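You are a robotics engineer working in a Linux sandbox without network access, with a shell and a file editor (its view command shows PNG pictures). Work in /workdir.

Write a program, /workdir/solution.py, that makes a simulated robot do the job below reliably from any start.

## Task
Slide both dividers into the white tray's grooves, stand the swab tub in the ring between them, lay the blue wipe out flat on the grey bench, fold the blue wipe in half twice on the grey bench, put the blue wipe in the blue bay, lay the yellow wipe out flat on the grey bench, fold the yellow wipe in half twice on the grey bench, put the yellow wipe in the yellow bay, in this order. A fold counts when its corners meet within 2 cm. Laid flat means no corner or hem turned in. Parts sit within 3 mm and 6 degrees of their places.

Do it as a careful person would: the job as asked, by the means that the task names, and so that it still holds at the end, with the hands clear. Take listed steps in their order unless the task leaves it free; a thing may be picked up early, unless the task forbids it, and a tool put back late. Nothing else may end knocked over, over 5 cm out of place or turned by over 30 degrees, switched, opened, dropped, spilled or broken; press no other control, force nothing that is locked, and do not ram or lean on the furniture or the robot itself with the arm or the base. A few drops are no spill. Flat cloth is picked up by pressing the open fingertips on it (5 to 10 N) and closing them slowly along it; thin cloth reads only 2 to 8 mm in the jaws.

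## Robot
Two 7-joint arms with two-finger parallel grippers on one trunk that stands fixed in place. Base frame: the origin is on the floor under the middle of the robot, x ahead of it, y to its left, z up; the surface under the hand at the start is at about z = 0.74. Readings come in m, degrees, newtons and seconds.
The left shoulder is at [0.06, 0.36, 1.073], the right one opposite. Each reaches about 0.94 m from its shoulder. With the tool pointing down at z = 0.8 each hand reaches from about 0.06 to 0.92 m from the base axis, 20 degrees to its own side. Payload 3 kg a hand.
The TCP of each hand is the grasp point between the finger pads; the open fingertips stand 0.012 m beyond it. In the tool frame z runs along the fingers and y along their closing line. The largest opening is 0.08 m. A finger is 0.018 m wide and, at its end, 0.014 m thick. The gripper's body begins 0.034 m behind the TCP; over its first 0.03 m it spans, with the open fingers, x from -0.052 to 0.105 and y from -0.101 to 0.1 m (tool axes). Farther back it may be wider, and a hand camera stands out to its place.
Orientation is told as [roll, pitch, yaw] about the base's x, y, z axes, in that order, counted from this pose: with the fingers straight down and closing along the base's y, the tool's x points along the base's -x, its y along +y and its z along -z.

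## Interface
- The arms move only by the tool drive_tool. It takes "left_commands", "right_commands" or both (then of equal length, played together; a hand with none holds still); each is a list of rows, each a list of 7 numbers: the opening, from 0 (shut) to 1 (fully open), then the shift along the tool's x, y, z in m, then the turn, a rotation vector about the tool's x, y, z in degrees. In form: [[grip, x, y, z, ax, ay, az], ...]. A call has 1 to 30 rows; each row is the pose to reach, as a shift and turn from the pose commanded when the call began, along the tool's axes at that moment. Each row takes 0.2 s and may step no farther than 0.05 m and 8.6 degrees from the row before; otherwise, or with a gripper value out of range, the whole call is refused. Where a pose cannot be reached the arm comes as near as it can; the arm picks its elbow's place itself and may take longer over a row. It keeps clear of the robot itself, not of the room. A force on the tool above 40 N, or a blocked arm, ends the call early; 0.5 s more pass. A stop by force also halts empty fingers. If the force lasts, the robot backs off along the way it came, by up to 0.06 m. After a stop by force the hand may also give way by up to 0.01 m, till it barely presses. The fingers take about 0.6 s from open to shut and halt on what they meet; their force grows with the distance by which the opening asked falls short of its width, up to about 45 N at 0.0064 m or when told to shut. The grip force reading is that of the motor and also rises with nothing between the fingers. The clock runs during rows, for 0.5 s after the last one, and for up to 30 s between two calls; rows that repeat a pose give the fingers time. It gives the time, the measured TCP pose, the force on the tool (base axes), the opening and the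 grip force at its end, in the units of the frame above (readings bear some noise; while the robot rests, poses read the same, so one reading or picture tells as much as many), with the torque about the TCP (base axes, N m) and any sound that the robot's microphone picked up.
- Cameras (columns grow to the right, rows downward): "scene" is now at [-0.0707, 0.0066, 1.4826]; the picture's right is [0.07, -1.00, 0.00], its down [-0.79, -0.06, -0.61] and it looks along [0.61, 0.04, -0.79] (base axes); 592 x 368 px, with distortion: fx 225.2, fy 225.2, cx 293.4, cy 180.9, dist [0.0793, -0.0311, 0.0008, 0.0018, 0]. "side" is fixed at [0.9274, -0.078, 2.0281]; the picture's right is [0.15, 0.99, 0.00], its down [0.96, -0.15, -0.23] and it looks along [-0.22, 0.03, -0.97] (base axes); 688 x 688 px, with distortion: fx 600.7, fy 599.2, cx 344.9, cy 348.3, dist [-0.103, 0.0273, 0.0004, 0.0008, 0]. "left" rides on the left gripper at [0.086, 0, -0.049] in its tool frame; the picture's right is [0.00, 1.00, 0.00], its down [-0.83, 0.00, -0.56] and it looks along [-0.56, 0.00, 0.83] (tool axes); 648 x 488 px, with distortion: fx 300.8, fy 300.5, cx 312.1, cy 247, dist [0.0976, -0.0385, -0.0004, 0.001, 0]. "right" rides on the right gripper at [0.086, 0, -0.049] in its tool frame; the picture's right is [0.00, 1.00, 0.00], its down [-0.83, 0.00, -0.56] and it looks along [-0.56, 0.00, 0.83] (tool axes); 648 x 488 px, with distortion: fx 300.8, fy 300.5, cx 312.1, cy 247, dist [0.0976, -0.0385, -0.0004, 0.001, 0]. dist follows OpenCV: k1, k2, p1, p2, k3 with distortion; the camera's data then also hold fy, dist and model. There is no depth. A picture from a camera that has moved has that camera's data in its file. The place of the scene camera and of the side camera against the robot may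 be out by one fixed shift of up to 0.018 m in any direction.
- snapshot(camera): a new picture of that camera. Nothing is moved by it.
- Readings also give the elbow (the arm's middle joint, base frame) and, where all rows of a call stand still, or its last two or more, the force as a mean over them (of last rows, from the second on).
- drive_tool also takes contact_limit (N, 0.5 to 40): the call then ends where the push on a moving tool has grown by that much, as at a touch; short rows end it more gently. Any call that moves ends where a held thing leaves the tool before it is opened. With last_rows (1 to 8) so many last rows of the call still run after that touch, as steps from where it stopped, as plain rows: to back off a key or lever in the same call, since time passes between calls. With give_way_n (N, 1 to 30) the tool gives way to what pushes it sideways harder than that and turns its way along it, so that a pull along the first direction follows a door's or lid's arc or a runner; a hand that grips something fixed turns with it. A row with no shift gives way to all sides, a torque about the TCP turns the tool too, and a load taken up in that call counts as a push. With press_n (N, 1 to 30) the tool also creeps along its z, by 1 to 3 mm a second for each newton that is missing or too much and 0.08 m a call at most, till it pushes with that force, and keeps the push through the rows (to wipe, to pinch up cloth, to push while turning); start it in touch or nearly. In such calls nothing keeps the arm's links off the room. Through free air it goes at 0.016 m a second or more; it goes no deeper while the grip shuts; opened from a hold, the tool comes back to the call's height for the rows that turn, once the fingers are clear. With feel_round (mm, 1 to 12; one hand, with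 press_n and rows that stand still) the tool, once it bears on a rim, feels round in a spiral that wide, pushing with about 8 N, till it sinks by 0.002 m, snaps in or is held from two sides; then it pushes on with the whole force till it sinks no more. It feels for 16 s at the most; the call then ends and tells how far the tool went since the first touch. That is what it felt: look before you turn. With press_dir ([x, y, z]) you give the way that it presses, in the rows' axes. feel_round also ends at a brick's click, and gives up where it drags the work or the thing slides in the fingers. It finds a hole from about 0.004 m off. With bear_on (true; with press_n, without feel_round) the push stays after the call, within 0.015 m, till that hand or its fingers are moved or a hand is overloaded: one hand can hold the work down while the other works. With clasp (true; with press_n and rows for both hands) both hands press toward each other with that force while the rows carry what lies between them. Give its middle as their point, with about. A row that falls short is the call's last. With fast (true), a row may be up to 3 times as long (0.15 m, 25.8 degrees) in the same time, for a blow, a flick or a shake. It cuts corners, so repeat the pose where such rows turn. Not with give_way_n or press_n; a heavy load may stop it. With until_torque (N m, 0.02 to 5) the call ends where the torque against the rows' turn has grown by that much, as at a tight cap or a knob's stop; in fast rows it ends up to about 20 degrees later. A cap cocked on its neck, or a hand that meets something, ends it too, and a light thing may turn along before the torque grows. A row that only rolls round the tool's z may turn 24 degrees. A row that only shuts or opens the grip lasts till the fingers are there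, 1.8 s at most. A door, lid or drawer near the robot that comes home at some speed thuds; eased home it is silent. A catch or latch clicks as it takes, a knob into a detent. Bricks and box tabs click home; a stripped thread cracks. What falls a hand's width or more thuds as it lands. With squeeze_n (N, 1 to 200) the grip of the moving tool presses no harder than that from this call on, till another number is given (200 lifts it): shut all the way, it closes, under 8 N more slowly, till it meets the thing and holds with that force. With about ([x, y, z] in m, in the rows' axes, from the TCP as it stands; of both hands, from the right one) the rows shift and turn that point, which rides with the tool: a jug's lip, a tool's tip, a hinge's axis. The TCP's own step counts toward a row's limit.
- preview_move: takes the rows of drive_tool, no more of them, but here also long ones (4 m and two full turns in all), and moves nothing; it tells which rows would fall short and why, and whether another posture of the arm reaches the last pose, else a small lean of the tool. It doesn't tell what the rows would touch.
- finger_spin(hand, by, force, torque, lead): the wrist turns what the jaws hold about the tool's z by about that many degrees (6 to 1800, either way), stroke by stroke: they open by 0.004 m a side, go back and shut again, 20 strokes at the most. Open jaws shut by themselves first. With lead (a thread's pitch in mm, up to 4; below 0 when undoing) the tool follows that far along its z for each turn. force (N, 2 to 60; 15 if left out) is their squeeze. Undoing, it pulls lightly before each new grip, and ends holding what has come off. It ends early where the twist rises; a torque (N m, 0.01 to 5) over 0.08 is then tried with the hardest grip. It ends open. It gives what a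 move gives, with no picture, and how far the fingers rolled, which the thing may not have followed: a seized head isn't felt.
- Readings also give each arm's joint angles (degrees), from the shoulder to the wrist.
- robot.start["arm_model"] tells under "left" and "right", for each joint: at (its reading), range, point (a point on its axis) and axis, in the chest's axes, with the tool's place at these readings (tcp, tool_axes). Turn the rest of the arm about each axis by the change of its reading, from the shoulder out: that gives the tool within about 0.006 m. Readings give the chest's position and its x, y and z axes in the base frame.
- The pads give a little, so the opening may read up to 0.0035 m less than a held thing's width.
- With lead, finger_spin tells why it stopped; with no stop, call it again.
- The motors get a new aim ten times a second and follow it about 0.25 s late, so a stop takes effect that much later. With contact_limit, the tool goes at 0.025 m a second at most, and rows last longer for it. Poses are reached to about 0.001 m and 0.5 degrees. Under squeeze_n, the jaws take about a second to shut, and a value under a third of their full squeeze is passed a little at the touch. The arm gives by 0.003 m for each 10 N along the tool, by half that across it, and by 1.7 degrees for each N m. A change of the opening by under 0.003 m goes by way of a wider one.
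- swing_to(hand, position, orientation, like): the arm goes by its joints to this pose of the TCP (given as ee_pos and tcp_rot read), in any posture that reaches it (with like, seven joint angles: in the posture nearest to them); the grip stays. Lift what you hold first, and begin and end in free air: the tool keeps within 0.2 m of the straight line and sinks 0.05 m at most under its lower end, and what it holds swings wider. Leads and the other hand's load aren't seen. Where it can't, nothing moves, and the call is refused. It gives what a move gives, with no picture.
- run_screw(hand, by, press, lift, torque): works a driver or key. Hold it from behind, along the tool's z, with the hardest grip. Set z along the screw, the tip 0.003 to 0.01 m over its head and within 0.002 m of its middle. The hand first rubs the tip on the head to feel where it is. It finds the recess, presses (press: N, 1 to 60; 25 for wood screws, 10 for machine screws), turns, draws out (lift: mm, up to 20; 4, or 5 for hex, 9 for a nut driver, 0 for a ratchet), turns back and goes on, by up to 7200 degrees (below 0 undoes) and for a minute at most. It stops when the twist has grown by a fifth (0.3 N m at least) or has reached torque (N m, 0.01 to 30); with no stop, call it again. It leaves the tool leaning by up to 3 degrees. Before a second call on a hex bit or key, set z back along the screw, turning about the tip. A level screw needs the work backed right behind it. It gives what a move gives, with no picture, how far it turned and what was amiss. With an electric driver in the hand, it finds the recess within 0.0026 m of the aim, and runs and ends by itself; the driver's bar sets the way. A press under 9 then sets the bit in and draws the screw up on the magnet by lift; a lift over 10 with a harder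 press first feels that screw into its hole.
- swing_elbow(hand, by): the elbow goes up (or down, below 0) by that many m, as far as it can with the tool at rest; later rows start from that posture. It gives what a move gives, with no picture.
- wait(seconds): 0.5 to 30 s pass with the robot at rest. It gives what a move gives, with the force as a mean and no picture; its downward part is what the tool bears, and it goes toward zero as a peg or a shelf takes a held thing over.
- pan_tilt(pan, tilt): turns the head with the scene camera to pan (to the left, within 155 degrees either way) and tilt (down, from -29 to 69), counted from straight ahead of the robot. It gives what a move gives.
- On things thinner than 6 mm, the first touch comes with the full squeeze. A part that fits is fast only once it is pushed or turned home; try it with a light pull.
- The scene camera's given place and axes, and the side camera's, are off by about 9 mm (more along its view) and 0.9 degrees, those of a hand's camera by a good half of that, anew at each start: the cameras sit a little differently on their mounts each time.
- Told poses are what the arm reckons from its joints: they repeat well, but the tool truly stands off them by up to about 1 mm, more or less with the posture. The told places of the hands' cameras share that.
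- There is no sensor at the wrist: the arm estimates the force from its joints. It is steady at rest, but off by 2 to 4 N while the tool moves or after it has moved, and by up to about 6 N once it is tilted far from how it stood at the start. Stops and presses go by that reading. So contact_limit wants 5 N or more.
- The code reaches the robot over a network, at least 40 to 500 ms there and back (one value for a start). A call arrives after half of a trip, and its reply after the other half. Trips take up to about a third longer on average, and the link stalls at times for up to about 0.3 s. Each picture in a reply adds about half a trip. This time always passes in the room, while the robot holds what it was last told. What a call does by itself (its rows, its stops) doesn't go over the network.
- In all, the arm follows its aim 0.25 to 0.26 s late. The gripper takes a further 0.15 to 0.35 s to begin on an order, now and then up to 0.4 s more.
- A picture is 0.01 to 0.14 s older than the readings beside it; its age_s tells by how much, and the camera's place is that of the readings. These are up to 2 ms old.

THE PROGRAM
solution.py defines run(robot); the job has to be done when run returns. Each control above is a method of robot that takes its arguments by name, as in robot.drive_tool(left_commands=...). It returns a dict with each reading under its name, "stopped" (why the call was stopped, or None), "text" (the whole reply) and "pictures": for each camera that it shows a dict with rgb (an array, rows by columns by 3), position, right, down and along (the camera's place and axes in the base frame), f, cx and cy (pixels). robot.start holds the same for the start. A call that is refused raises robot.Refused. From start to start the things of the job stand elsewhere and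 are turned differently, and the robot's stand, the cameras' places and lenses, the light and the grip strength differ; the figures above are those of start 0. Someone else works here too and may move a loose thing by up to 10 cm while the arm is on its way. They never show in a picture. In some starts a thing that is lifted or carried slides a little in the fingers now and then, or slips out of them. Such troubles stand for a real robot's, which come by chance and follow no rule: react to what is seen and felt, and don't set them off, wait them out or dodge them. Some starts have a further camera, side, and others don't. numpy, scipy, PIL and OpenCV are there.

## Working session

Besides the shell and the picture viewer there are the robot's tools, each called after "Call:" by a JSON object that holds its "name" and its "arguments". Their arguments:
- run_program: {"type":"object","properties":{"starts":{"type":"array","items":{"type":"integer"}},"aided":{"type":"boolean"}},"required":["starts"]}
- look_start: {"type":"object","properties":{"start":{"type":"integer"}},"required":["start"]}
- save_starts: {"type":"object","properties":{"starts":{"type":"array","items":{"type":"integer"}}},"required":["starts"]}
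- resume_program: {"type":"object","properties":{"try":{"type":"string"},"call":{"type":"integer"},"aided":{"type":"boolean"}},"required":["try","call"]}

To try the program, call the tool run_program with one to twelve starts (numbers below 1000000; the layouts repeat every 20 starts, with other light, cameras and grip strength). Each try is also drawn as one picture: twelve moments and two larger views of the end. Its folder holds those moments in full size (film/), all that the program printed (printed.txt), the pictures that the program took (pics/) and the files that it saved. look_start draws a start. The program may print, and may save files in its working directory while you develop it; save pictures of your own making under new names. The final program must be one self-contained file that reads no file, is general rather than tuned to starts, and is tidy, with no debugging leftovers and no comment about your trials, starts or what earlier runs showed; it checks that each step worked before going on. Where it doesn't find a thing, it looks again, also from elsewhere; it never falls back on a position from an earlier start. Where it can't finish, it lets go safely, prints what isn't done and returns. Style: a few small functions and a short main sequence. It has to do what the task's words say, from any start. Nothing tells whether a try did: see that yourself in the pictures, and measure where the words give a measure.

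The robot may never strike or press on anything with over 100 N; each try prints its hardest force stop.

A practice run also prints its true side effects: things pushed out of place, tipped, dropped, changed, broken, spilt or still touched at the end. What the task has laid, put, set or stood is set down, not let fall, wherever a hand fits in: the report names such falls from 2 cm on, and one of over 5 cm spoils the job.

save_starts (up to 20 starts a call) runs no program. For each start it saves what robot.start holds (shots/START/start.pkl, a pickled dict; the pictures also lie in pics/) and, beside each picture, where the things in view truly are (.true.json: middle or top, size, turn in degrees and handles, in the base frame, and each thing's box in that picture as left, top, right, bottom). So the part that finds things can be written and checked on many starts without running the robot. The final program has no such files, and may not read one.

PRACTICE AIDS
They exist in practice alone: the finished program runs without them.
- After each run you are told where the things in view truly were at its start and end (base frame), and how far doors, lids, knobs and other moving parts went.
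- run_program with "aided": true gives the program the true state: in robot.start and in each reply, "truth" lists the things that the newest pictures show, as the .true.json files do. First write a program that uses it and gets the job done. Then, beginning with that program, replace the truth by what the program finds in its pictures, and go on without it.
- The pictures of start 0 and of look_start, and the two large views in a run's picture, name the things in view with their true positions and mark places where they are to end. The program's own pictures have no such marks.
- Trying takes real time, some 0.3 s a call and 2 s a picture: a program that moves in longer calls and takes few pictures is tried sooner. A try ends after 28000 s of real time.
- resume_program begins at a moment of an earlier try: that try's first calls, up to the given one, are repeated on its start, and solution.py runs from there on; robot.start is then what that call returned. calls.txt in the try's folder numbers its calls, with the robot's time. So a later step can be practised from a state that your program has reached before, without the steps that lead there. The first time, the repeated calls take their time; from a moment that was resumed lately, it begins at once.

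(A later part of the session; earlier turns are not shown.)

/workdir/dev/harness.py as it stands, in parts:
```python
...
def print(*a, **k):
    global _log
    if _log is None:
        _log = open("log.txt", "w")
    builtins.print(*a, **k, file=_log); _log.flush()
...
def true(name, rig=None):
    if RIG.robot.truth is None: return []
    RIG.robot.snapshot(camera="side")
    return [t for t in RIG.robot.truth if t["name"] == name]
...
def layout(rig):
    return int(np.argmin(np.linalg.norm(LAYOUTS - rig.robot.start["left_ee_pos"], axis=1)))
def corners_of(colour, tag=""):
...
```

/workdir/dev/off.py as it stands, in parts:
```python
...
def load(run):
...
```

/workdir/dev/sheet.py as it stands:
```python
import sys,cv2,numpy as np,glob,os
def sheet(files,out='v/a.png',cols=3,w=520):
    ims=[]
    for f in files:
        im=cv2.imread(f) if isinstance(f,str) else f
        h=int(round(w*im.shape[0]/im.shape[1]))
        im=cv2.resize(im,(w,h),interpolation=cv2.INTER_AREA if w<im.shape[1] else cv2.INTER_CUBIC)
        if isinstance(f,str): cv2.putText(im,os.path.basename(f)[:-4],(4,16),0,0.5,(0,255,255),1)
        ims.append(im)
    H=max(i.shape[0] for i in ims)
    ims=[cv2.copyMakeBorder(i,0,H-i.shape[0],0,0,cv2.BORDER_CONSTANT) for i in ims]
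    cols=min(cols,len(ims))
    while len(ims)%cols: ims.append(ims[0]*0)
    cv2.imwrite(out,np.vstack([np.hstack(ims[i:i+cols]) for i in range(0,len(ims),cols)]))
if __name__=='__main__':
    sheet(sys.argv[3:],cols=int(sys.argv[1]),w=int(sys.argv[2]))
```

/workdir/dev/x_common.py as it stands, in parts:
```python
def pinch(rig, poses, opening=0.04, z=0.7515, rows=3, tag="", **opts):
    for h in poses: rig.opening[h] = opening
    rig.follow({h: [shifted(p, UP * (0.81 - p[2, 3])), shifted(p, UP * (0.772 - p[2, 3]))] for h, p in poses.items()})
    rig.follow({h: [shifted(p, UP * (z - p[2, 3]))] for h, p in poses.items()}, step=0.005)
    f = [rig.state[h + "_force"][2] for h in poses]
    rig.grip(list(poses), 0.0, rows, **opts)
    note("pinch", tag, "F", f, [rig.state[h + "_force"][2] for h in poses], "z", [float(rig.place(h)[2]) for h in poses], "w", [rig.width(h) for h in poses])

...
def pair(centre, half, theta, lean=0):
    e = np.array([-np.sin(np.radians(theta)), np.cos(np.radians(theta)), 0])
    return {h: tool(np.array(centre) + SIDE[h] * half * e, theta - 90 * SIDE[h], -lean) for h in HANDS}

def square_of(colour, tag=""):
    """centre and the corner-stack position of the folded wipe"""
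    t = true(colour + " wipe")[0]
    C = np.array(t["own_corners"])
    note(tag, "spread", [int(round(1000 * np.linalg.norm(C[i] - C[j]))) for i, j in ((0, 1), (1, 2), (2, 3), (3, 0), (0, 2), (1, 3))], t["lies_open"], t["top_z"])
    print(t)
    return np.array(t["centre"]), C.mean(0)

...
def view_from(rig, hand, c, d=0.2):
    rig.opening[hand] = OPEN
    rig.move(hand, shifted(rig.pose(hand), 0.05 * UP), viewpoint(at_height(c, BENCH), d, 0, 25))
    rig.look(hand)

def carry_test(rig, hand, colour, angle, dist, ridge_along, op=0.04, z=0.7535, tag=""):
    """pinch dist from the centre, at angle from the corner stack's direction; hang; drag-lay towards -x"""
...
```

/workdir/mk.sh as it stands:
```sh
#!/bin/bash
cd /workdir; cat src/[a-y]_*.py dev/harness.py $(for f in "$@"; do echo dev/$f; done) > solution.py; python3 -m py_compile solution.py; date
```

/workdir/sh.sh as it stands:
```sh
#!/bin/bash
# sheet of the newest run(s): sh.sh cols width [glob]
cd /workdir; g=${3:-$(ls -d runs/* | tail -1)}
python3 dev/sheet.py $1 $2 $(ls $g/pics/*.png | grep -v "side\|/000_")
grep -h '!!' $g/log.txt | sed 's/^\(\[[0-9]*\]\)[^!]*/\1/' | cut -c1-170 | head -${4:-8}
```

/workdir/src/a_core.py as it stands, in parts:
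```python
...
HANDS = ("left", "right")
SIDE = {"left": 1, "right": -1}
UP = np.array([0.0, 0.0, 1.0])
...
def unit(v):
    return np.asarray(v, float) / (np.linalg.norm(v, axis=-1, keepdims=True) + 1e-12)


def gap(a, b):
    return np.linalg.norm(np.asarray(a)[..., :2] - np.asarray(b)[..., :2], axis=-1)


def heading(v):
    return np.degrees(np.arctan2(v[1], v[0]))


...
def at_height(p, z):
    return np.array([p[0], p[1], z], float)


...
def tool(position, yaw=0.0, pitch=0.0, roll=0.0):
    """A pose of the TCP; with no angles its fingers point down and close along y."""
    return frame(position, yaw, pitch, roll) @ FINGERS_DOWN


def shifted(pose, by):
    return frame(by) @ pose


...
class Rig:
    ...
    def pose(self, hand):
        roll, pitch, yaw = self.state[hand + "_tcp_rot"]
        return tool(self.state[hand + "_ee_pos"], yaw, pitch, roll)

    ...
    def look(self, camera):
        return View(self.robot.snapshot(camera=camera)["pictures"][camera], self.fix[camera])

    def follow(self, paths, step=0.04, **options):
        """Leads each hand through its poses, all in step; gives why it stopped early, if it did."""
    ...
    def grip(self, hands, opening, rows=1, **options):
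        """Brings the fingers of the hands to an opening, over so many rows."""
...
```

View /workdir/v/a.png

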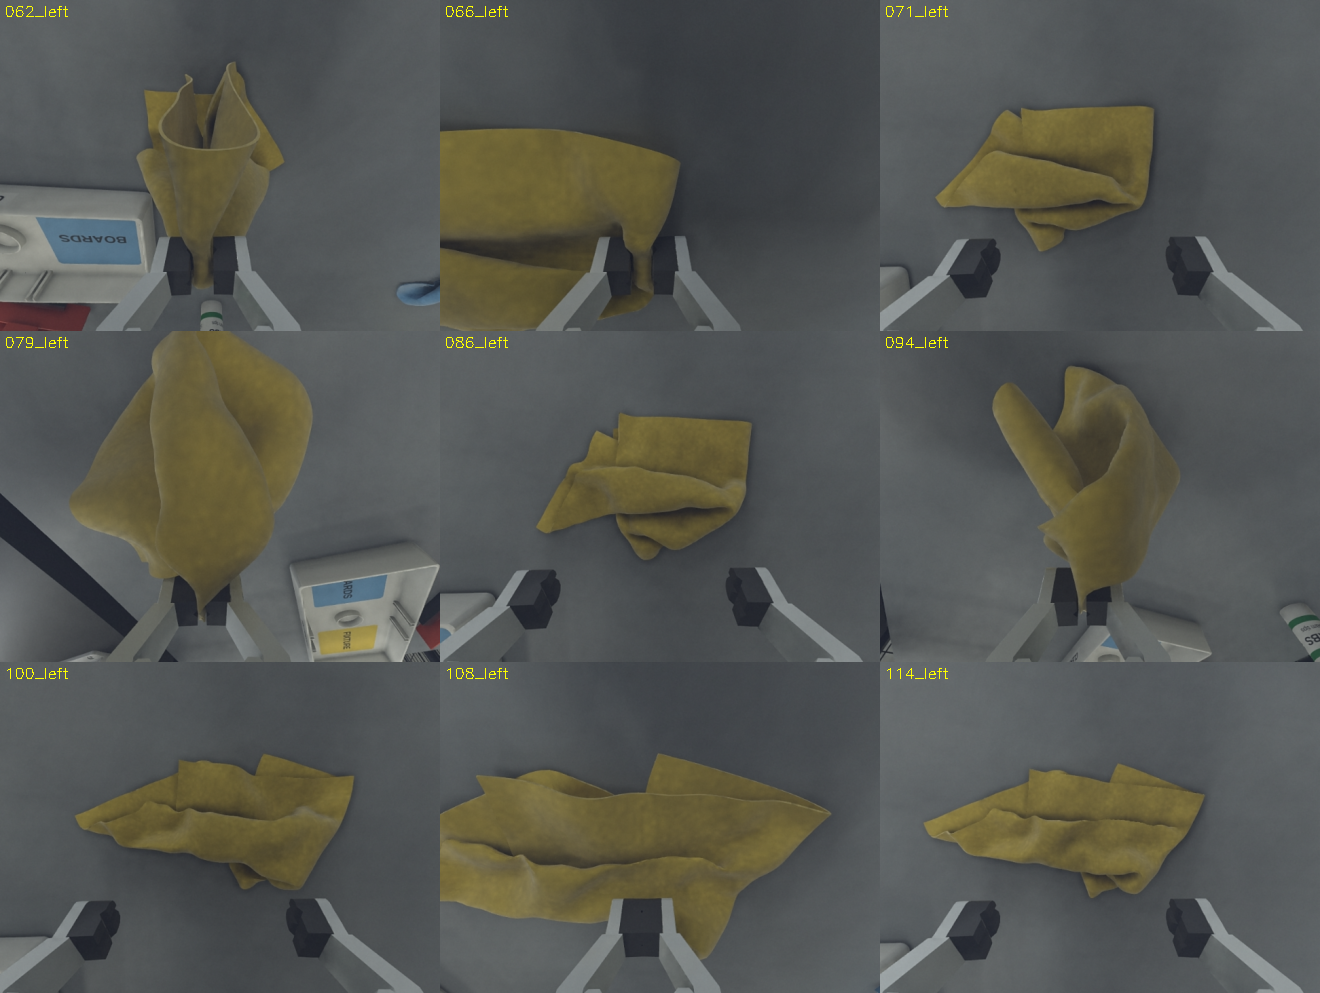

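```bash
cd /workdir && cat >> dev/x_common.py <<'EOF'

WORK = np.array([0.42, 0.1, 0.0])
def axis(theta):
    return np.array([np.cos(np.radians(theta)), np.sin(np.radians(theta)), 0])

def spread_aided(rig):
    t = true("yellow wipe")[0]; C, m = np.array(t["own_corners"]), np.array(t["centre"])
    P = {}
    for h, i in (("left", 2), ("right", 3)):
        d = unit(at_height(m - C[i], 0))
        P[h] = tool(C[i] + 0.022 * d, heading(d))
    pinch(rig, P)
    rig.follow({h: [shifted(rig.pose(h), 0.28 * UP)] for h in HANDS})
    def both(*pts, half=0.106):
        return {h: [tool([x, WORK[1] + SIDE[h] * half, z], -SIDE[h] * 45) for x, z in pts] for h in HANDS}
    rig.follow(both((0.62, 1.03)))
    rig.follow(both((0.60, 0.98), (0.46, 0.82), (0.38, 0.77), (0.33, 0.757), (0.33, 0.7525)), step=0.025)
    rig.grip(HANDS, 0.06, 2)
    rig.follow({h: [shifted(rig.pose(h), 0.06 * UP)] for h in HANDS})

def fold_at(rig, centre, half, theta, lean, theta2, way, end, **kw):
    pinch(rig, pair(centre, half, theta, lean), **kw)
    d = way * axis(theta2)
    steps = [(at_height(centre, 0.89), theta), (end - 0.11 * d + 0.89 * UP, theta2)]
    rig.follow({h: [pair(c, half, th, lean)[h] for c, th in steps] for h in HANDS}, step=0.025)
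    if half < 0.07:
        rig.look("left"); rig.look("right"); square_of("yellow", "hang")
    rig.follow({h: [pair(end + s * d + (0.754 + z) * UP, half, theta2, lean)[h] for s, z in ((-0.08, 0.10), (0.01, 0.03), (0.06, 0.006))] for h in HANDS}, step=0.02)
    rig.grip(HANDS, 0.04, 1)
    rig.follow({h: [shifted(rig.pose(h), 0.06 * UP)] for h in HANDS})

def two_folds(rig, **kw):
    C, m = corners_of("yellow", "flat")
    a, b = (C[1] + C[2]) / 2, (C[0] + C[3]) / 2
    fold_at(rig, (a + b) / 2, gap(a, b) / 2 - 0.018, heading(a - b) - 90, 0, -45, -1, WORK)
    C, m = corners_of("yellow", "fold1")
    e = unit(at_height(C[1] + C[2] - C[0] - C[3], 0))
    theta = heading(e)
    centre = C.mean(0) + 0.061 * axis(theta + 90)
    rig.follow({h: [pair(at_height(centre, 0.82), 0.09, th, 5)[h] for th in (-15, 15, theta)] for h in HANDS})
    fold_at(rig, centre, 0.045, theta, 5, 0, -1, WORK, **kw)
    rig.follow({"left": [tool([0.42, 0.25, 0.85], -70), tool([0.45, 0.36, 1.0], -30)], "right": [tool([0.4, 0.02, 0.85], 70), tool([0.4, 0.02, 0.87], 30)]})
    view_from(rig, "right", WORK)
EOF
cat > dev/x_cl6.py <<'EOF'

def experiment(rig):
    k = [0, 2, 3, 4, 7, 8].index(layout(rig))
    spread_aided(rig)
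    two_folds(rig, z=(0.7515, 0.7495)[k % 2], rows=(3, 3, 8)[k // 2])
    tests = [(0, 0.055, True, "diag"), (-45, 0.04, True, "edge"), (-135, 0.055, False, "T4")]
    for i in range(1):
        a, dist, along, tag = tests[(k + i) % 3]
        carry_test(rig, "right", "yellow", a, dist, along, tag=tag, z=0.752)
    square_of("yellow", "end")
EOF
./mk.sh x_common.py x_cl6.py
```

```text
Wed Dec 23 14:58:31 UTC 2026
```

Call:
{"name": "run_program", "arguments": {"starts": [0,2,3,4,7,8], "aided": true}}

```text
start 0: the program ran to its end; ended at 103 s after 44 calls; force stops 0; side effects: none; picture: runs/010_start0/film.png
truly, at the start (base frame, m): red divider middle [0.792, -0.352, 0.774], turned -83.0 degrees; red divider middle [0.836, -0.346, 0.774], turned -83.0 degrees; swab tub middle [0.794, -0.056, 0.785], turned -125.0 degrees; blue wipe middle [0.674, 0.419, 0.758], its own corners [[0.61, 0.477, 0.741], [0.615, 0.39, 0.741], [0.664, 0.314, 0.741], [0.759, 0.481, 0.745]], 32% lying open; grey bench top [0.62, 0.052, 0.74], turned -90.0 degrees; blue bay top [0.64, -0.187, 0.744], turned 180.0 degrees; yellow wipe middle [0.702, 0.123, 0.755], its own corners [[0.743, 0.062, 0.741], [0.78, 0.173, 0.764], [0.65, 0.233, 0.741], [0.632, 0.016, 0.745]], 43% lying open; yellow bay top [0.64, -0.409, 0.744], turned 180.0 degrees; white tray middle [0.64, -0.298, 0.762], turned 180.0 degrees; black slotted rest middle [0.814, -0.349, 0.75], turned -83.0 degrees
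truly, at the end (base frame, m): red divider middle [0.792, -0.352, 0.774], turned -83.0 degrees; red divider middle [0.836, -0.346, 0.774], turned -83.0 degrees; swab tub middle [0.794, -0.056, 0.785], turned -125.0 degrees; blue wipe middle [0.674, 0.419, 0.758], its own corners [[0.61, 0.477, 0.741], [0.615, 0.39, 0.741], [0.664, 0.314, 0.741], [0.759, 0.481, 0.745]], 32% lying open; grey bench top [0.62, 0.052, 0.74], turned -90.0 degrees; blue bay top [0.64, -0.187, 0.744], turned 180.0 degrees; yellow wipe middle [0.4, 0.121, 0.748], its own corners [[0.364, 0.062, 0.741], [0.478, 0.045, 0.741], [0.495, 0.059, 0.746], [0.387, 0.098, 0.741]], 33% lying open; yellow bay top [0.64, -0.409, 0.744], turned 180.0 degrees
pinch  F [7.0, 4.7] [6.1, 4.8] z [0.7537, 0.7539] w [0.004, 0.0015]
flat d01,12,23,30,02,13 [246, 236, 227, 242, 340, 332] 0.95 0.751
pinch  F [4.4, 4.9] [11.6, 4.3] z [0.7541, 0.7538] w [0.002, 0.0026]
fold1 d01,12,23,30,02,13 [246, 9, 247, 7, 253, 240] 0.5 0.76
pinch  F [5.0, 10.3] [7.7, 8.8] z [0.7542, 0.7552] w [0.0042, 0.0022]
hang spread [20, 48, 58, 58, 56, 70] 0.1 0.887
before diag spread [6, 47, 54, 64, 51, 66] 0.29 0.771
pinch  F [7.6] [7.5] z [0.756] w [0.0053]
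end spread [115, 23, 115, 43, 131, 105] 0.33 0.769
real 199 elbows [0.5269, -0.297]

start 2: the program ran to its end; ended at 111 s after 44 calls; force stops 0; side effects: none; picture: runs/010_start2/film.png
truly, at the start (base frame, m): red divider middle [0.787, -0.265, 0.774], turned -75.0 degrees; red divider middle [0.83, -0.254, 0.774], turned -75.0 degrees; swab tub middle [0.857, -0.039, 0.785], turned -138.0 degrees; blue wipe middle [0.616, 0.391, 0.757], its own corners [[0.575, 0.424, 0.741], [0.547, 0.365, 0.759], [0.615, 0.264, 0.741], [0.724, 0.431, 0.746]], 37% lying open; grey bench top [0.62, 0.052, 0.74], turned -90.0 degrees; blue bay top [0.64, -0.187, 0.744], turned 180.0 degrees; yellow wipe middle [0.771, 0.077, 0.754], its own corners [[0.806, 0.043, 0.742], [0.837, 0.151, 0.751], [0.709, 0.172, 0.741], [0.714, -0.045, 0.744]], 46% lying open; yellow bay top [0.64, -0.409, 0.744], turned 180.0 degrees; white tray middle [0.64, -0.298, 0.762], turned 180.0 degrees; black slotted rest middle [0.809, -0.259, 0.75], turned -75.0 degrees
truly, at the end (base frame, m): red divider middle [0.787, -0.265, 0.774], turned -75.0 degrees; red divider middle [0.83, -0.254, 0.774], turned -75.0 degrees; swab tub middle [0.857, -0.039, 0.785], turned -138.0 degrees; blue wipe middle [0.616, 0.391, 0.757], its own corners [[0.575, 0.424, 0.741], [0.547, 0.365, 0.759], [0.615, 0.264, 0.741], [0.724, 0.431, 0.746]], 37% lying open; grey bench top [0.62, 0.052, 0.74], turned -90.0 degrees; blue bay top [0.64, -0.187, 0.744], turned 180.0 degrees; yellow wipe middle [0.422, 0.11, 0.756], its own corners [[0.423, 0.067, 0.741], [0.424, 0.075, 0.746], [0.47, 0.051, 0.741], [0.452, 0.075, 0.75]], 21% lying open; yellow bay top [0.64, -0.409, 0.744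], turned 180.0 degrees
pinch  F [4.5, 3.6] [4.6, 3.4] z [0.7544, 0.754] w [0.0027, 0.0019]
flat d01,12,23,30,02,13 [245, 224, 233, 238, 337, 328] 0.94 0.763
pinch  F [4.9, 5.6] [5.4, 3.8] z [0.7539, 0.7539] w [0.0021, 0.0038]
fold1 d01,12,23,30,02,13 [239, 19, 230, 22, 242, 227] 0.51 0.761
pinch  F [5.9, 13.7] [2.9, 12.5] z [0.754, 0.7552] w [0.0025, 0.0044]
hang spread [28, 17, 15, 22, 20, 10] 0.11 0.887
before edge spread [39, 14, 25, 27, 40, 16] 0.25 0.77
pinch  F [11.3] [8.7] z [0.7564] w [0.0036]
end spread [9, 52, 31, 31, 50, 28] 0.21 0.812
real 204 elbows [0.5262, -0.2969]

start 3: the program ran to its end; ended at 96 s after 44 calls; force stops 1, the hardest at 40 N; side effects: none; picture: runs/010_start3/film.png
truly, at the start (base frame, m): red divider middle [0.795, -0.312, 0.774], turned -95.0 degrees; red divider middle [0.838, -0.316, 0.774], turned -95.0 degrees; swab tub middle [0.788, -0.166, 0.785], turned 70.0 degrees; blue wipe middle [0.693, 0.393, 0.76], its own corners [[0.632, 0.452, 0.741], [0.615, 0.366, 0.741], [0.679, 0.309, 0.741], [0.775, 0.453, 0.745]], 32% lying open; grey bench top [0.62, 0.052, 0.74], turned -90.0 degrees; blue bay top [0.64, -0.187, 0.744], turned 180.0 degrees; yellow wipe middle [0.723, 0.1, 0.756], its own corners [[0.755, 0.064, 0.741], [0.803, 0.145, 0.779], [0.685, 0.211, 0.741], [0.63, 0.01, 0.743]], 42% lying open; yellow bay top [0.64, -0.409, 0.744], turned 180.0 degrees; white tray middle [0.64, -0.298, 0.762], turned 180.0 degrees; black slotted rest middle [0.817, -0.314, 0.75], turned -95.0 degrees
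truly, at the end (base frame, m): red divider middle [0.795, -0.312, 0.774], turned -95.0 degrees; red divider middle [0.838, -0.316, 0.774], turned -95.0 degrees; swab tub middle [0.788, -0.166, 0.785], turned 70.0 degrees; blue wipe middle [0.693, 0.393, 0.76], its own corners [[0.632, 0.452, 0.741], [0.615, 0.366, 0.741], [0.679, 0.309, 0.741], [0.775, 0.453, 0.745]], 32% lying open; grey bench top [0.62, 0.052, 0.74], turned -90.0 degrees; blue bay top [0.64, -0.187, 0.744], turned 180.0 degrees; yellow wipe middle [0.431, 0.114, 0.749], its own corners [[0.47, 0.023, 0.741], [0.473, 0.049, 0.744], [0.529, 0.143, 0.743], [0.464, 0.107, 0.741]], 31% lying open; yellow bay top [0.64, -0.409, 0.744], turned 180.0 degrees
pinch  F [4.9, 6.2] [3.9, 5.5] z [0.7541, 0.7541] w [0.0029, 0.0022]
flat d01,12,23,30,02,13 [244, 239, 234, 234, 343, 330] 0.94 0.752
pinch  F [4.8, 9.8] [34.5, 7.2] z [0.7537, 0.7537] w [0.0022, 0.0035]
fold1 d01,12,23,30,02,13 [245, 13, 244, 13, 256, 233] 0.51 0.758
pinch  F [11.1, 5.7] [5.0, 4.0] z [0.7546, 0.756] w [0.0042, 0.0086]
hang spread [16, 64, 54, 74, 54, 86] 0.11 0.89
before T4 spread [5, 76, 48, 74, 80, 69] 0.3 0.776
pinch  F [8.0] [6.2] z [0.7554] w [0.0045]
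end spread [26, 109, 74, 84, 134, 59] 0.31 0.778
real 180 elbows [0.352, -0.297]

start 4: the program ran to its end; ended at 98 s after 44 calls; force stops 0; side effects: none; picture: runs/010_start4/film.png
truly, at the start (base frame, m): red divider middle [0.839, -0.273, 0.774], turned -86.0 degrees; red divider middle [0.883, -0.27, 0.774], turned -86.0 degrees; swab tub middle [0.773, -0.015, 0.785], turned -66.0 degrees; blue wipe middle [0.641, 0.398, 0.76], its own corners [[0.567, 0.417, 0.742], [0.586, 0.33, 0.741], [0.659, 0.294, 0.741], [0.713, 0.483, 0.745]], 36% lying open; grey bench top [0.62, 0.052, 0.74], turned -90.0 degrees; blue bay top [0.64, -0.187, 0.744], turned 180.0 degrees; yellow wipe middle [0.701, 0.117, 0.753], its own corners [[0.721, 0.088, 0.747], [0.755, 0.193, 0.742], [0.653, 0.213, 0.741], [0.648, -0.001, 0.743]], 42% lying open; yellow bay top [0.64, -0.409, 0.744], turned 180.0 degrees; white tray middle [0.64, -0.298, 0.762], turned 180.0 degrees; black slotted rest middle [0.861, -0.272, 0.75], turned -86.0 degrees
truly, at the end (base frame, m): red divider middle [0.839, -0.273, 0.774], turned -86.0 degrees; red divider middle [0.883, -0.27, 0.774], turned -86.0 degrees; swab tub middle [0.773, -0.015, 0.785], turned -66.0 degrees; blue wipe middle [0.641, 0.398, 0.76], its own corners [[0.567, 0.417, 0.742], [0.586, 0.33, 0.741], [0.659, 0.294, 0.741], [0.713, 0.483, 0.745]], 36% lying open; grey bench top [0.62, 0.052, 0.74], turned -90.0 degrees; blue bay top [0.64, -0.187, 0.744], turned 180.0 degrees; yellow wipe middle [0.391, 0.106, 0.747], its own corners [[0.355, 0.047, 0.741], [0.474, 0.023, 0.741], [0.481, 0.066, 0.741], [0.363, 0.064, 0.747]], 34% lying open; yellow bay top [0.64, -0.409, 0.744], turned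 180.0 degrees; white tray middle [0.64, -0.298, 0.762], turned 180.0 degrees
pinch  F [4.4, 2.2] [4.1, 3.1] z [0.7537, 0.754] w [0.0025, 0.0019]
flat d01,12,23,30,02,13 [243, 234, 234, 238, 339, 332] 0.94 0.754
pinch  F [1.5, 6.7] [31.4, 4.1] z [0.7536, 0.7539] w [0.0023, 0.0025]
fold1 d01,12,23,30,02,13 [243, 9, 233, 34, 248, 229] 0.51 0.762
pinch  F [12.3, 9.5] [13.3, 11.7] z [0.7538, 0.755] w [0.0042, 0.0046]
hang spread [53, 30, 15, 35, 33, 36] 0.09 0.885
before diag spread [6, 28, 9, 25, 22, 31] 0.27 0.764
pinch  F [5.0] [8.2] z [0.7564] w [0.0044]
end spread [121, 44, 118, 20, 127, 118] 0.34 0.769
real 193 elbows [0.5301, -0.2971]

start 7: the program ran to its end; ended at 123 s after 44 calls; force stops 1, the hardest at 40 N; side effects: pressed on wallx- with the arm or base; picture: runs/010_start7/film.png
truly, at the start (base frame, m): red divider middle [0.805, -0.308, 0.774], turned -111.0 degrees; red divider middle [0.846, -0.324, 0.774], turned -111.0 degrees; swab tub middle [0.833, -0.005, 0.785], turned -55.0 degrees; blue wipe middle [0.664, 0.406, 0.757], its own corners [[0.613, 0.418, 0.741], [0.618, 0.336, 0.745], [0.721, 0.307, 0.744], [0.718, 0.497, 0.746]], 37% lying open; grey bench top [0.62, 0.052, 0.74], turned -90.0 degrees; blue bay top [0.64, -0.187, 0.744], turned 180.0 degrees; yellow wipe middle [0.735, 0.11, 0.755], its own corners [[0.754, 0.07, 0.741], [0.819, 0.146, 0.769], [0.664, 0.217, 0.741], [0.672, 0.008, 0.744]], 40% lying open; yellow bay top [0.64, -0.409, 0.744], turned 180.0 degrees; white tray middle [0.64, -0.298, 0.762], turned 180.0 degrees; black slotted rest middle [0.826, -0.316, 0.75], turned -111.0 degrees
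truly, at the end (base frame, m): red divider middle [0.805, -0.308, 0.774], turned -111.0 degrees; red divider middle [0.846, -0.324, 0.774], turned -111.0 degrees; swab tub middle [0.833, -0.005, 0.785], turned -55.0 degrees; blue wipe middle [0.664, 0.406, 0.757], its own corners [[0.613, 0.418, 0.741], [0.618, 0.336, 0.745], [0.721, 0.307, 0.744], [0.718, 0.497, 0.746]], 37% lying open; grey bench top [0.62, 0.052, 0.74], turned -90.0 degrees; blue bay top [0.64, -0.187, 0.744], turned 180.0 degrees; yellow wipe middle [0.47, 0.137, 0.768], its own corners [[0.487, 0.065, 0.741], [0.501, 0.063, 0.741], [0.463, 0.159, 0.745], [0.387, 0.124, 0.741]], 23% lying open; yellow bay top [0.64, -0.409, 0.744], turned 180.0 degrees; white tray middle [0.64, -0.298, 0.762], turned 180.0 degrees
pinch  F [3.4, 5.6] [5.1, 4.5] z [0.7541, 0.754] w [0.0083, 0.0029]
flat d01,12,23,30,02,13 [245, 239, 234, 233, 342, 331] 0.96 0.755
pinch  F [3.8, 7.4] [6.4, 6.7] z [0.7539, 0.7541] w [0.0022, 0.0036]
fold1 d01,12,23,30,02,13 [243, 18, 239, 28, 257, 225] 0.52 0.758
pinch  F [12.3, 10.5] [11.2, 9.1] z [0.7548, 0.7554] w [0.0022, 0.0097]
hang spread [20, 124, 82, 132, 113, 149] 0.15 0.885
before edge spread [14, 103, 84, 116, 97, 129] 0.23 0.84
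pinch  F [5.1] [0.9] z [0.8995] w [0.0]
end spread [14, 103, 84, 116, 97, 129] 0.23 0.84
real 178 elbows [0.5599, -0.2969]

start 8: the program ran to its end; ended at 93 s after 47 calls; force stops 4, the hardest at 43 N; side effects: none; picture: runs/010_start8/film.png
truly, at the start (base frame, m): red divider middle [0.791, -0.253, 0.774], turned -87.0 degrees; red divider middle [0.835, -0.251, 0.774], turned -87.0 degrees; swab tub middle [0.765, 0.014, 0.785], turned -134.0 degrees; blue wipe middle [0.636, 0.381, 0.758], its own corners [[0.57, 0.433, 0.741], [0.545, 0.347, 0.741], [0.638, 0.279, 0.741], [0.719, 0.454, 0.745]], 35% lying open; grey bench top [0.62, 0.052, 0.74], turned -90.0 degrees; blue bay top [0.64, -0.187, 0.744], turned 180.0 degrees; yellow wipe middle [0.729, 0.118, 0.755], its own corners [[0.767, 0.065, 0.741], [0.823, 0.165, 0.753], [0.689, 0.229, 0.741], [0.659, 0.021, 0.742]], 41% lying open; yellow bay top [0.64, -0.409, 0.744], turned 180.0 degrees; white tray middle [0.64, -0.298, 0.762], turned 180.0 degrees; black slotted rest middle [0.813, -0.252, 0.75], turned -87.0 degrees
truly, at the end (base frame, m): red divider middle [0.791, -0.253, 0.774], turned -87.0 degrees; red divider middle [0.835, -0.251, 0.774], turned -87.0 degrees; swab tub middle [0.773, 0.015, 0.785], turned -132.0 degrees; blue wipe middle [0.636, 0.381, 0.758], its own corners [[0.57, 0.433, 0.741], [0.545, 0.347, 0.741], [0.638, 0.279, 0.741], [0.719, 0.454, 0.745]], 35% lying open; grey bench top [0.62, 0.052, 0.74], turned -90.0 degrees; blue bay top [0.64, -0.187, 0.744], turned 180.0 degrees; yellow wipe middle [0.73, 0.118, 0.753], its own corners [[0.775, 0.057, 0.741], [0.827, 0.164, 0.752], [0.681, 0.229, 0.741], [0.691, 0.055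, 0.742]], 39% lying open; yellow bay top [0.64, -0.409, 0.744], turned 180.0 degrees; black slotted rest middle [0.813, -0.252, 0.75], turned -87.0 degrees; white tray middle [0.64, -0.298, 0.762], turned 180.0 degrees
pinch  F [-1.9, 0.2] [-2.0, 0.0] z [0.7587, 0.7829] w [0.0, 0.0]
flat d01,12,23,30,02,13 [115, 149, 210, 117, 182, 219] 0.41 0.791
pinch  F [-2.9, -0.8] [-3.3, 0.7] z [0.7681, 0.7916] w [0.0, 0.0]
hang spread [115, 149, 210, 117, 182, 219] 0.41 0.791
fold1 d01,12,23,30,02,13 [115, 149, 210, 117, 182, 219] 0.41 0.791
pinch  F [-2.2, 0.2] [-2.8, 0.3] z [0.8135, 0.8166] w [0.0, 0.0]
hang spread [115, 149, 210, 117, 182, 219] 0.41 0.791
before T4 spread [115, 149, 210, 117, 182, 219] 0.41 0.791
pinch  F [5.2] [6.1] z [0.7555] w [0.0022]
end spread [119, 160, 174, 84, 196, 175] 0.39 0.786
real 90 elbows [0.5231, -0.2801]
```

```bash
cd /workdir; ./sh.sh 5 330 "runs/010*"
```

```text
[30]!! the left forearm leant on something, up to 61 N  !! stopped in row 9 (left hand): the arm was blocked (forearm on something outside); the commanded pose is now the
[30]!! the left forearm leant on something, up to 30 N  !! stopped in row 9 (left hand): the arm was blocked; the commanded pose is now the measured one
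[22]!! stopped in row 3 (left hand): the force on the tool passed its limit at 40 N (the readings are from after the stop) (hand on the other arm); the comma
[30]!! the left forearm leant on something, up to 46 N  !! stopped in row 9 (left hand): the arm was blocked; the commanded pose is now the measured one
[23]!! left hand out of reach, approached as far as the arm can: row 10 (row 10: the arm would meet the other arm; short by 0.015 m and 4.0 degrees)
[27]!! left hand out of reach, approached as far as the arm can: row 2 (row 2: the arm would meet the other arm; short by 0.013 m and 6.0 degrees)
[29]!! left hand out of reach, approached as far as the arm can: row 1 (row 1: the arm would meet the other arm; short by 0.026 m and 0.0 degrees)  !! right hand out of r
[30]!! the left forearm leant on something, up to 43 N  !! stopped in row 2 (left hand): the arm was blocked (hand on the other arm); the commanded pose is now the measur
```

View /workdir/v/a.png

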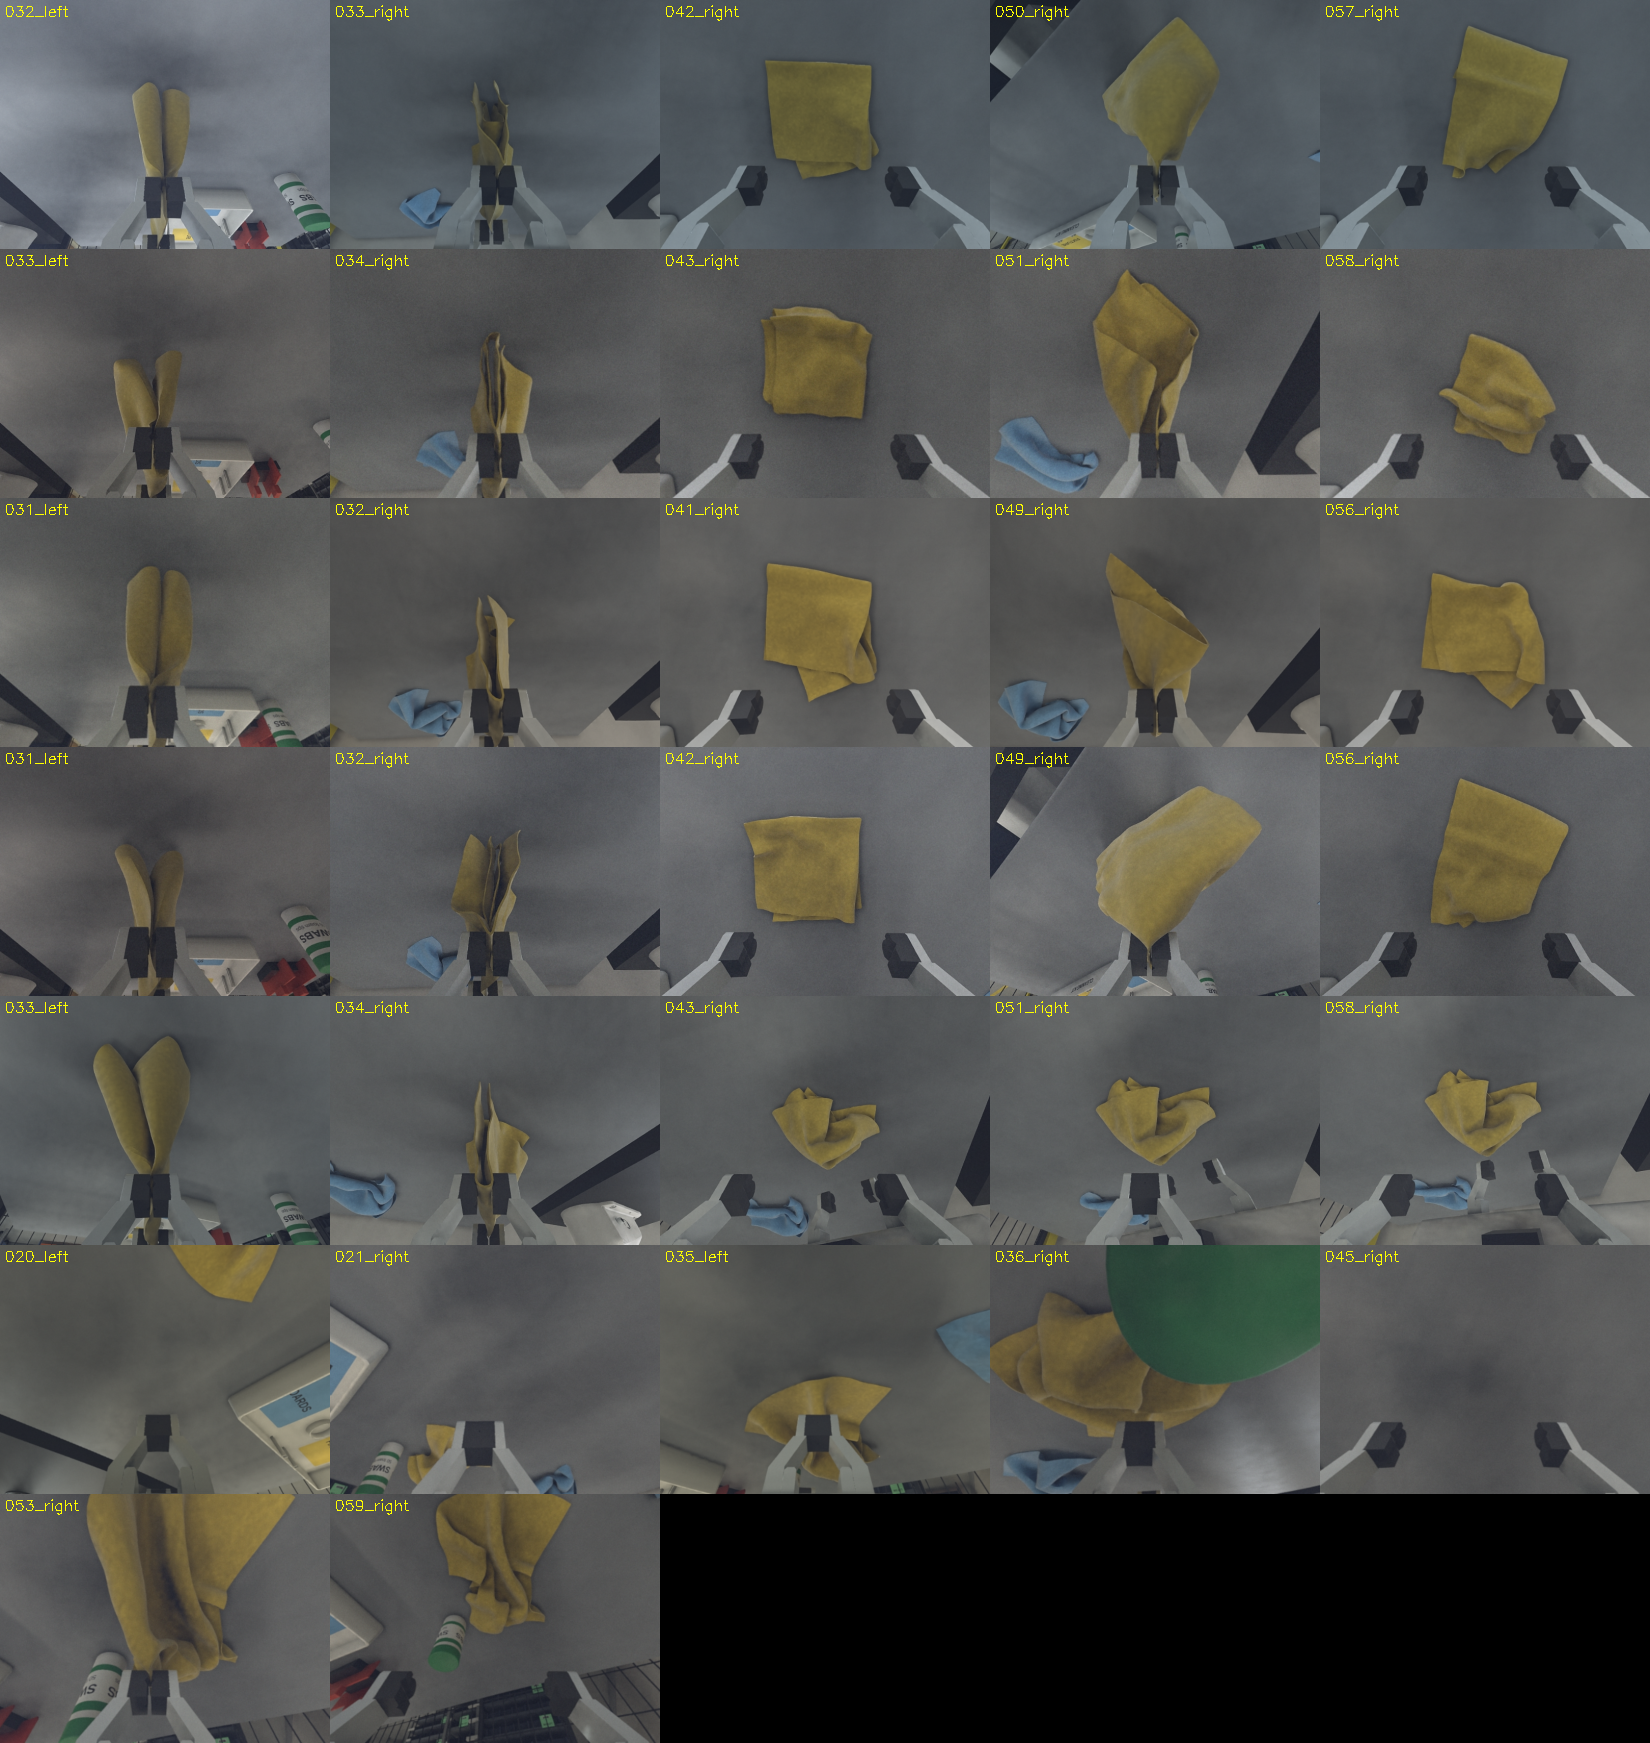

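```bash
cd /workdir && for s in 0 7; do grep -E "^\[(7|1[0-9]|2[0-9]|30|31)\] t" runs/010_start$s/log.txt | sed 's/ F\[[^]]*\] w[0-9.]*//g' | cut -c1-230 | awk 'NR%2==1 || /\[(29|30)\]/'; done | head -24; python3 -c "
import pickle,numpy as np
s=pickle.load(open('shots/0/start.pkl','rb'));m=s['arm_model']
for h in m:
  print(h, {k:v for k,v in m[h].items() if k!='joints'} if isinstance(m[h],dict) else '')
  for j in m[h]['joints']: print(j)
"
```

```text
[7] t21.6  l:[0.3292,0.2051,0.7539][-0.3,0.1,-45.1] ey0.28 j[28,17,-3,167,-16,-4,-2] r:[0.3305,-0.0044,0.7542][0.1,-0.6,44.9] ey-0.22 j[39,25,9,144,-22,10,24]
[12] t29.1  l:[0.4146,0.1931,0.7542][-0.1,-0.1,-91.9] ey0.31 j[11,22,7,153,-27,5,-46] r:[0.4083,-0.0064,0.7538][-0.1,0.1,87.9] ey-0.24 j[24,31,16,134,-28,18,-21]
[14] t40.1  l:[0.5683,0.0939,0.8874][0.1,-0.1,-135.0] ey0.32 j[0,22,28,121,-16,39,-96] r:[0.4267,-0.0493,0.8879][0.2,0.1,45.3] ey-0.30 j[14,7,25,141,-5,32,0]
[16] t44.6  l:[0.4479,0.2134,0.7605][0.1,-0.1,-135.0] ey0.34 j[0,23,14,149,-32,10,-90] r:[0.3074,0.0718,0.7596][-0.3,0.0,44.8] ey-0.20 j[40,29,15,134,-26,18,34]
[19] t49.4  l:[0.3458,0.1743,0.8213][-0.1,-4.9,-44.2] ey0.31 j[6,2,26,168,1,4,-13] r:[0.4744,0.0496,0.8195][0.2,-5.0,135.9] ey-0.29 j[3,37,39,118,-31,36,-72]
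[21] t52.3  l:[0.377,0.1434,0.7543][-0.1,-5.5,-43.8] ey0.27 j[29,22,0,157,-23,-4,7] r:[0.4456,0.0789,0.7552][-0.3,-5.6,136.1] ey-0.26 j[11,45,33,115,-36,30,-66]
[23] t65.2  l:[0.5328,0.1476,0.8841][0.0,-5.7,-90.2] ey0.47 j[-49,37,71,132,-47,42,-35] r:[0.5296,0.0539,0.8873][0.4,-5.4,89.4] ey-0.28 j[7,30,34,112,-19,40,-36]
[28] t70.7  l:[0.3594,0.147,0.7601][-0.3,-4.0,-89.4] ey0.42 j[-30,33,47,151,-80,20,0] r:[0.3589,0.052,0.7611][-0.2,-5.8,90.6] ey-0.24 j[23,32,23,133,-36,14,-11]
[29] t72.0  l:[0.3592,0.1472,0.8202][-0.4,-4.4,-89.5] ey0.43 j[-49,24,69,157,-59,22,-14] r:[0.359,0.0525,0.8203][-0.5,-6.1,90.4] ey-0.26 j[16,24,33,137,-27,19,-18]
[30] t75.9  l:[0.443,0.3259,0.9715][0.6,0.4,-39.1] ey0.53 j[-117,35,120,153,-39,54,-4] r:[0.3964,0.0294,0.8658][-1.5,1.5,39.2] ey-0.27 j[21,16,26,133,-15,34,21]  !! the left forearm leant on something, up to 61 N  !! stopped in ro
[7] t21.8  l:[0.3292,0.2067,0.7548][-0.1,-0.1,-45.0] ey0.28 j[29,17,-4,167,-17,-4,-2] r:[0.3289,-0.0104,0.7557][0.2,0.4,45.0] ey-0.22 j[38,25,9,144,-20,11,22]
[12] t30.8  l:[0.4198,0.1886,0.754][0.1,0.3,-87.4] ey0.31 j[12,22,7,151,-27,6,-40] r:[0.4299,-0.0133,0.7541][0.0,0.1,92.6] ey-0.25 j[22,32,16,131,-27,19,-29]
[14] t42.9  l:[0.5697,0.0951,0.8872][0.0,-0.3,-134.6] ey0.32 j[0,22,27,121,-15,39,-96] r:[0.4251,-0.0503,0.8877][0.3,0.3,45.3] ey-0.30 j[14,7,25,141,-5,32,-1]
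[16] t47.8  l:[0.4502,0.2149,0.7605][0.1,0.2,-135.3] ey0.34 j[0,23,13,148,-31,10,-91] r:[0.3069,0.0709,0.7592][0.0,0.0,44.9] ey-0.20 j[40,29,15,134,-25,18,33]
[19] t53.1  l:[0.3459,0.1753,0.8205][0.2,-5.0,-45.5] ey0.31 j[7,2,25,169,0,4,-14] r:[0.4725,0.0483,0.8199][-0.1,-4.8,134.5] ey-0.29 j[3,36,39,119,-30,35,-71]
[21] t56.5  l:[0.3759,0.1457,0.755][-0.1,-6.4,-45.2] ey0.26 j[29,22,-1,158,-20,-6,4] r:[0.4428,0.0781,0.7552][-0.1,-4.8,134.6] ey-0.26 j[13,44,32,116,-36,30,-63]
[23] t77.3  l:[0.455,0.148,0.8837][-1.3,-5.9,-66.2] ey0.55 j[-64,52,85,144,-68,52,5] r:[0.4908,0.0601,0.8841][-0.5,-6.8,110.4] ey-0.29 j[3,29,40,117,-20,37,-54]  !! left hand out of reach, approached as far as the arm can: row 10 
[28] t81.7  l:[0.4687,0.1507,0.8727][-1.4,-4.9,-71.2] ey0.55 j[-61,54,82,141,-69,53,0] r:[0.4939,0.057,0.8726][-0.7,-6.6,100.6] ey-0.29 j[6,29,36,118,-20,34,-44]
[29] t82.7  l:[0.4687,0.1494,0.8793][-1.4,-5.8,-71.4] ey0.56 j[-62,54,83,141,-68,53,0] r:[0.4934,0.0561,0.8804][-0.5,-5.9,100.5] ey-0.29 j[6,28,37,118,-20,36,-44]  !! left hand out of reach, approached as far as the arm can: row 1
[30] t83.9  l:[0.4604,0.1533,0.8778][-1.2,-5.4,-72.5] ey0.56 j[-63,54,84,142,-68,53,-1] r:[0.4818,0.0572,0.8781][-0.4,-5.6,96.6] ey-0.28 j[7,27,36,120,-19,35,-40]  !! the left forearm leant on something, up to 43 N  !! stopped in 
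left {'at': [7.81, -1.18, 2.97, 131.46, 0.03, 49.71, 10.71], 'range': [[-164.0, 164.0], [-99.0, 99.0], [-164.0, 164.0], [6.0, 174.0], [-164.0, 164.0], [-33.0, 179.0], [-209.0, 119.0]], 'point': [[0.06, 0.36, 0.0], [0.06, 0.36, 0.0], [0.0536, 0.3609, 0.3159], [0.1346, 0.3455, 0.3176], [0.4748, 0.2809, 0.1323], [0.4748, 0.2809, 0.1323], [0.5613, 0.2646, 0.0253]], 'axis': [[0.0, 0.0, -1.0], [0.1359, 0.9907, 0.0], [0.0204, -0.0028, -0.9998], [0.1869, 0.9824, 0.0011], [-0.7495, 0.1419, 0.6466], [0.1866, 0.9824, 0.0006], [-0.0003, -0.0006, 1.0]], 'slides': [False, False, False, False, False, False, False], 'tcp': [0.5613, 0.2646, -0.0747], 'tool_axes': [[-1.0, 0.0007, -0.0003], [0.0007, 1.0, 0.0006], [0.0003, 0.0006, -1.0]]}Traceback (most recent call last):
  File "<string>", line 6, in <module>
    for j in m[h]['joints']: print(j)
             ~~~~^^^^^^^^^^
KeyError: 'joints'
```

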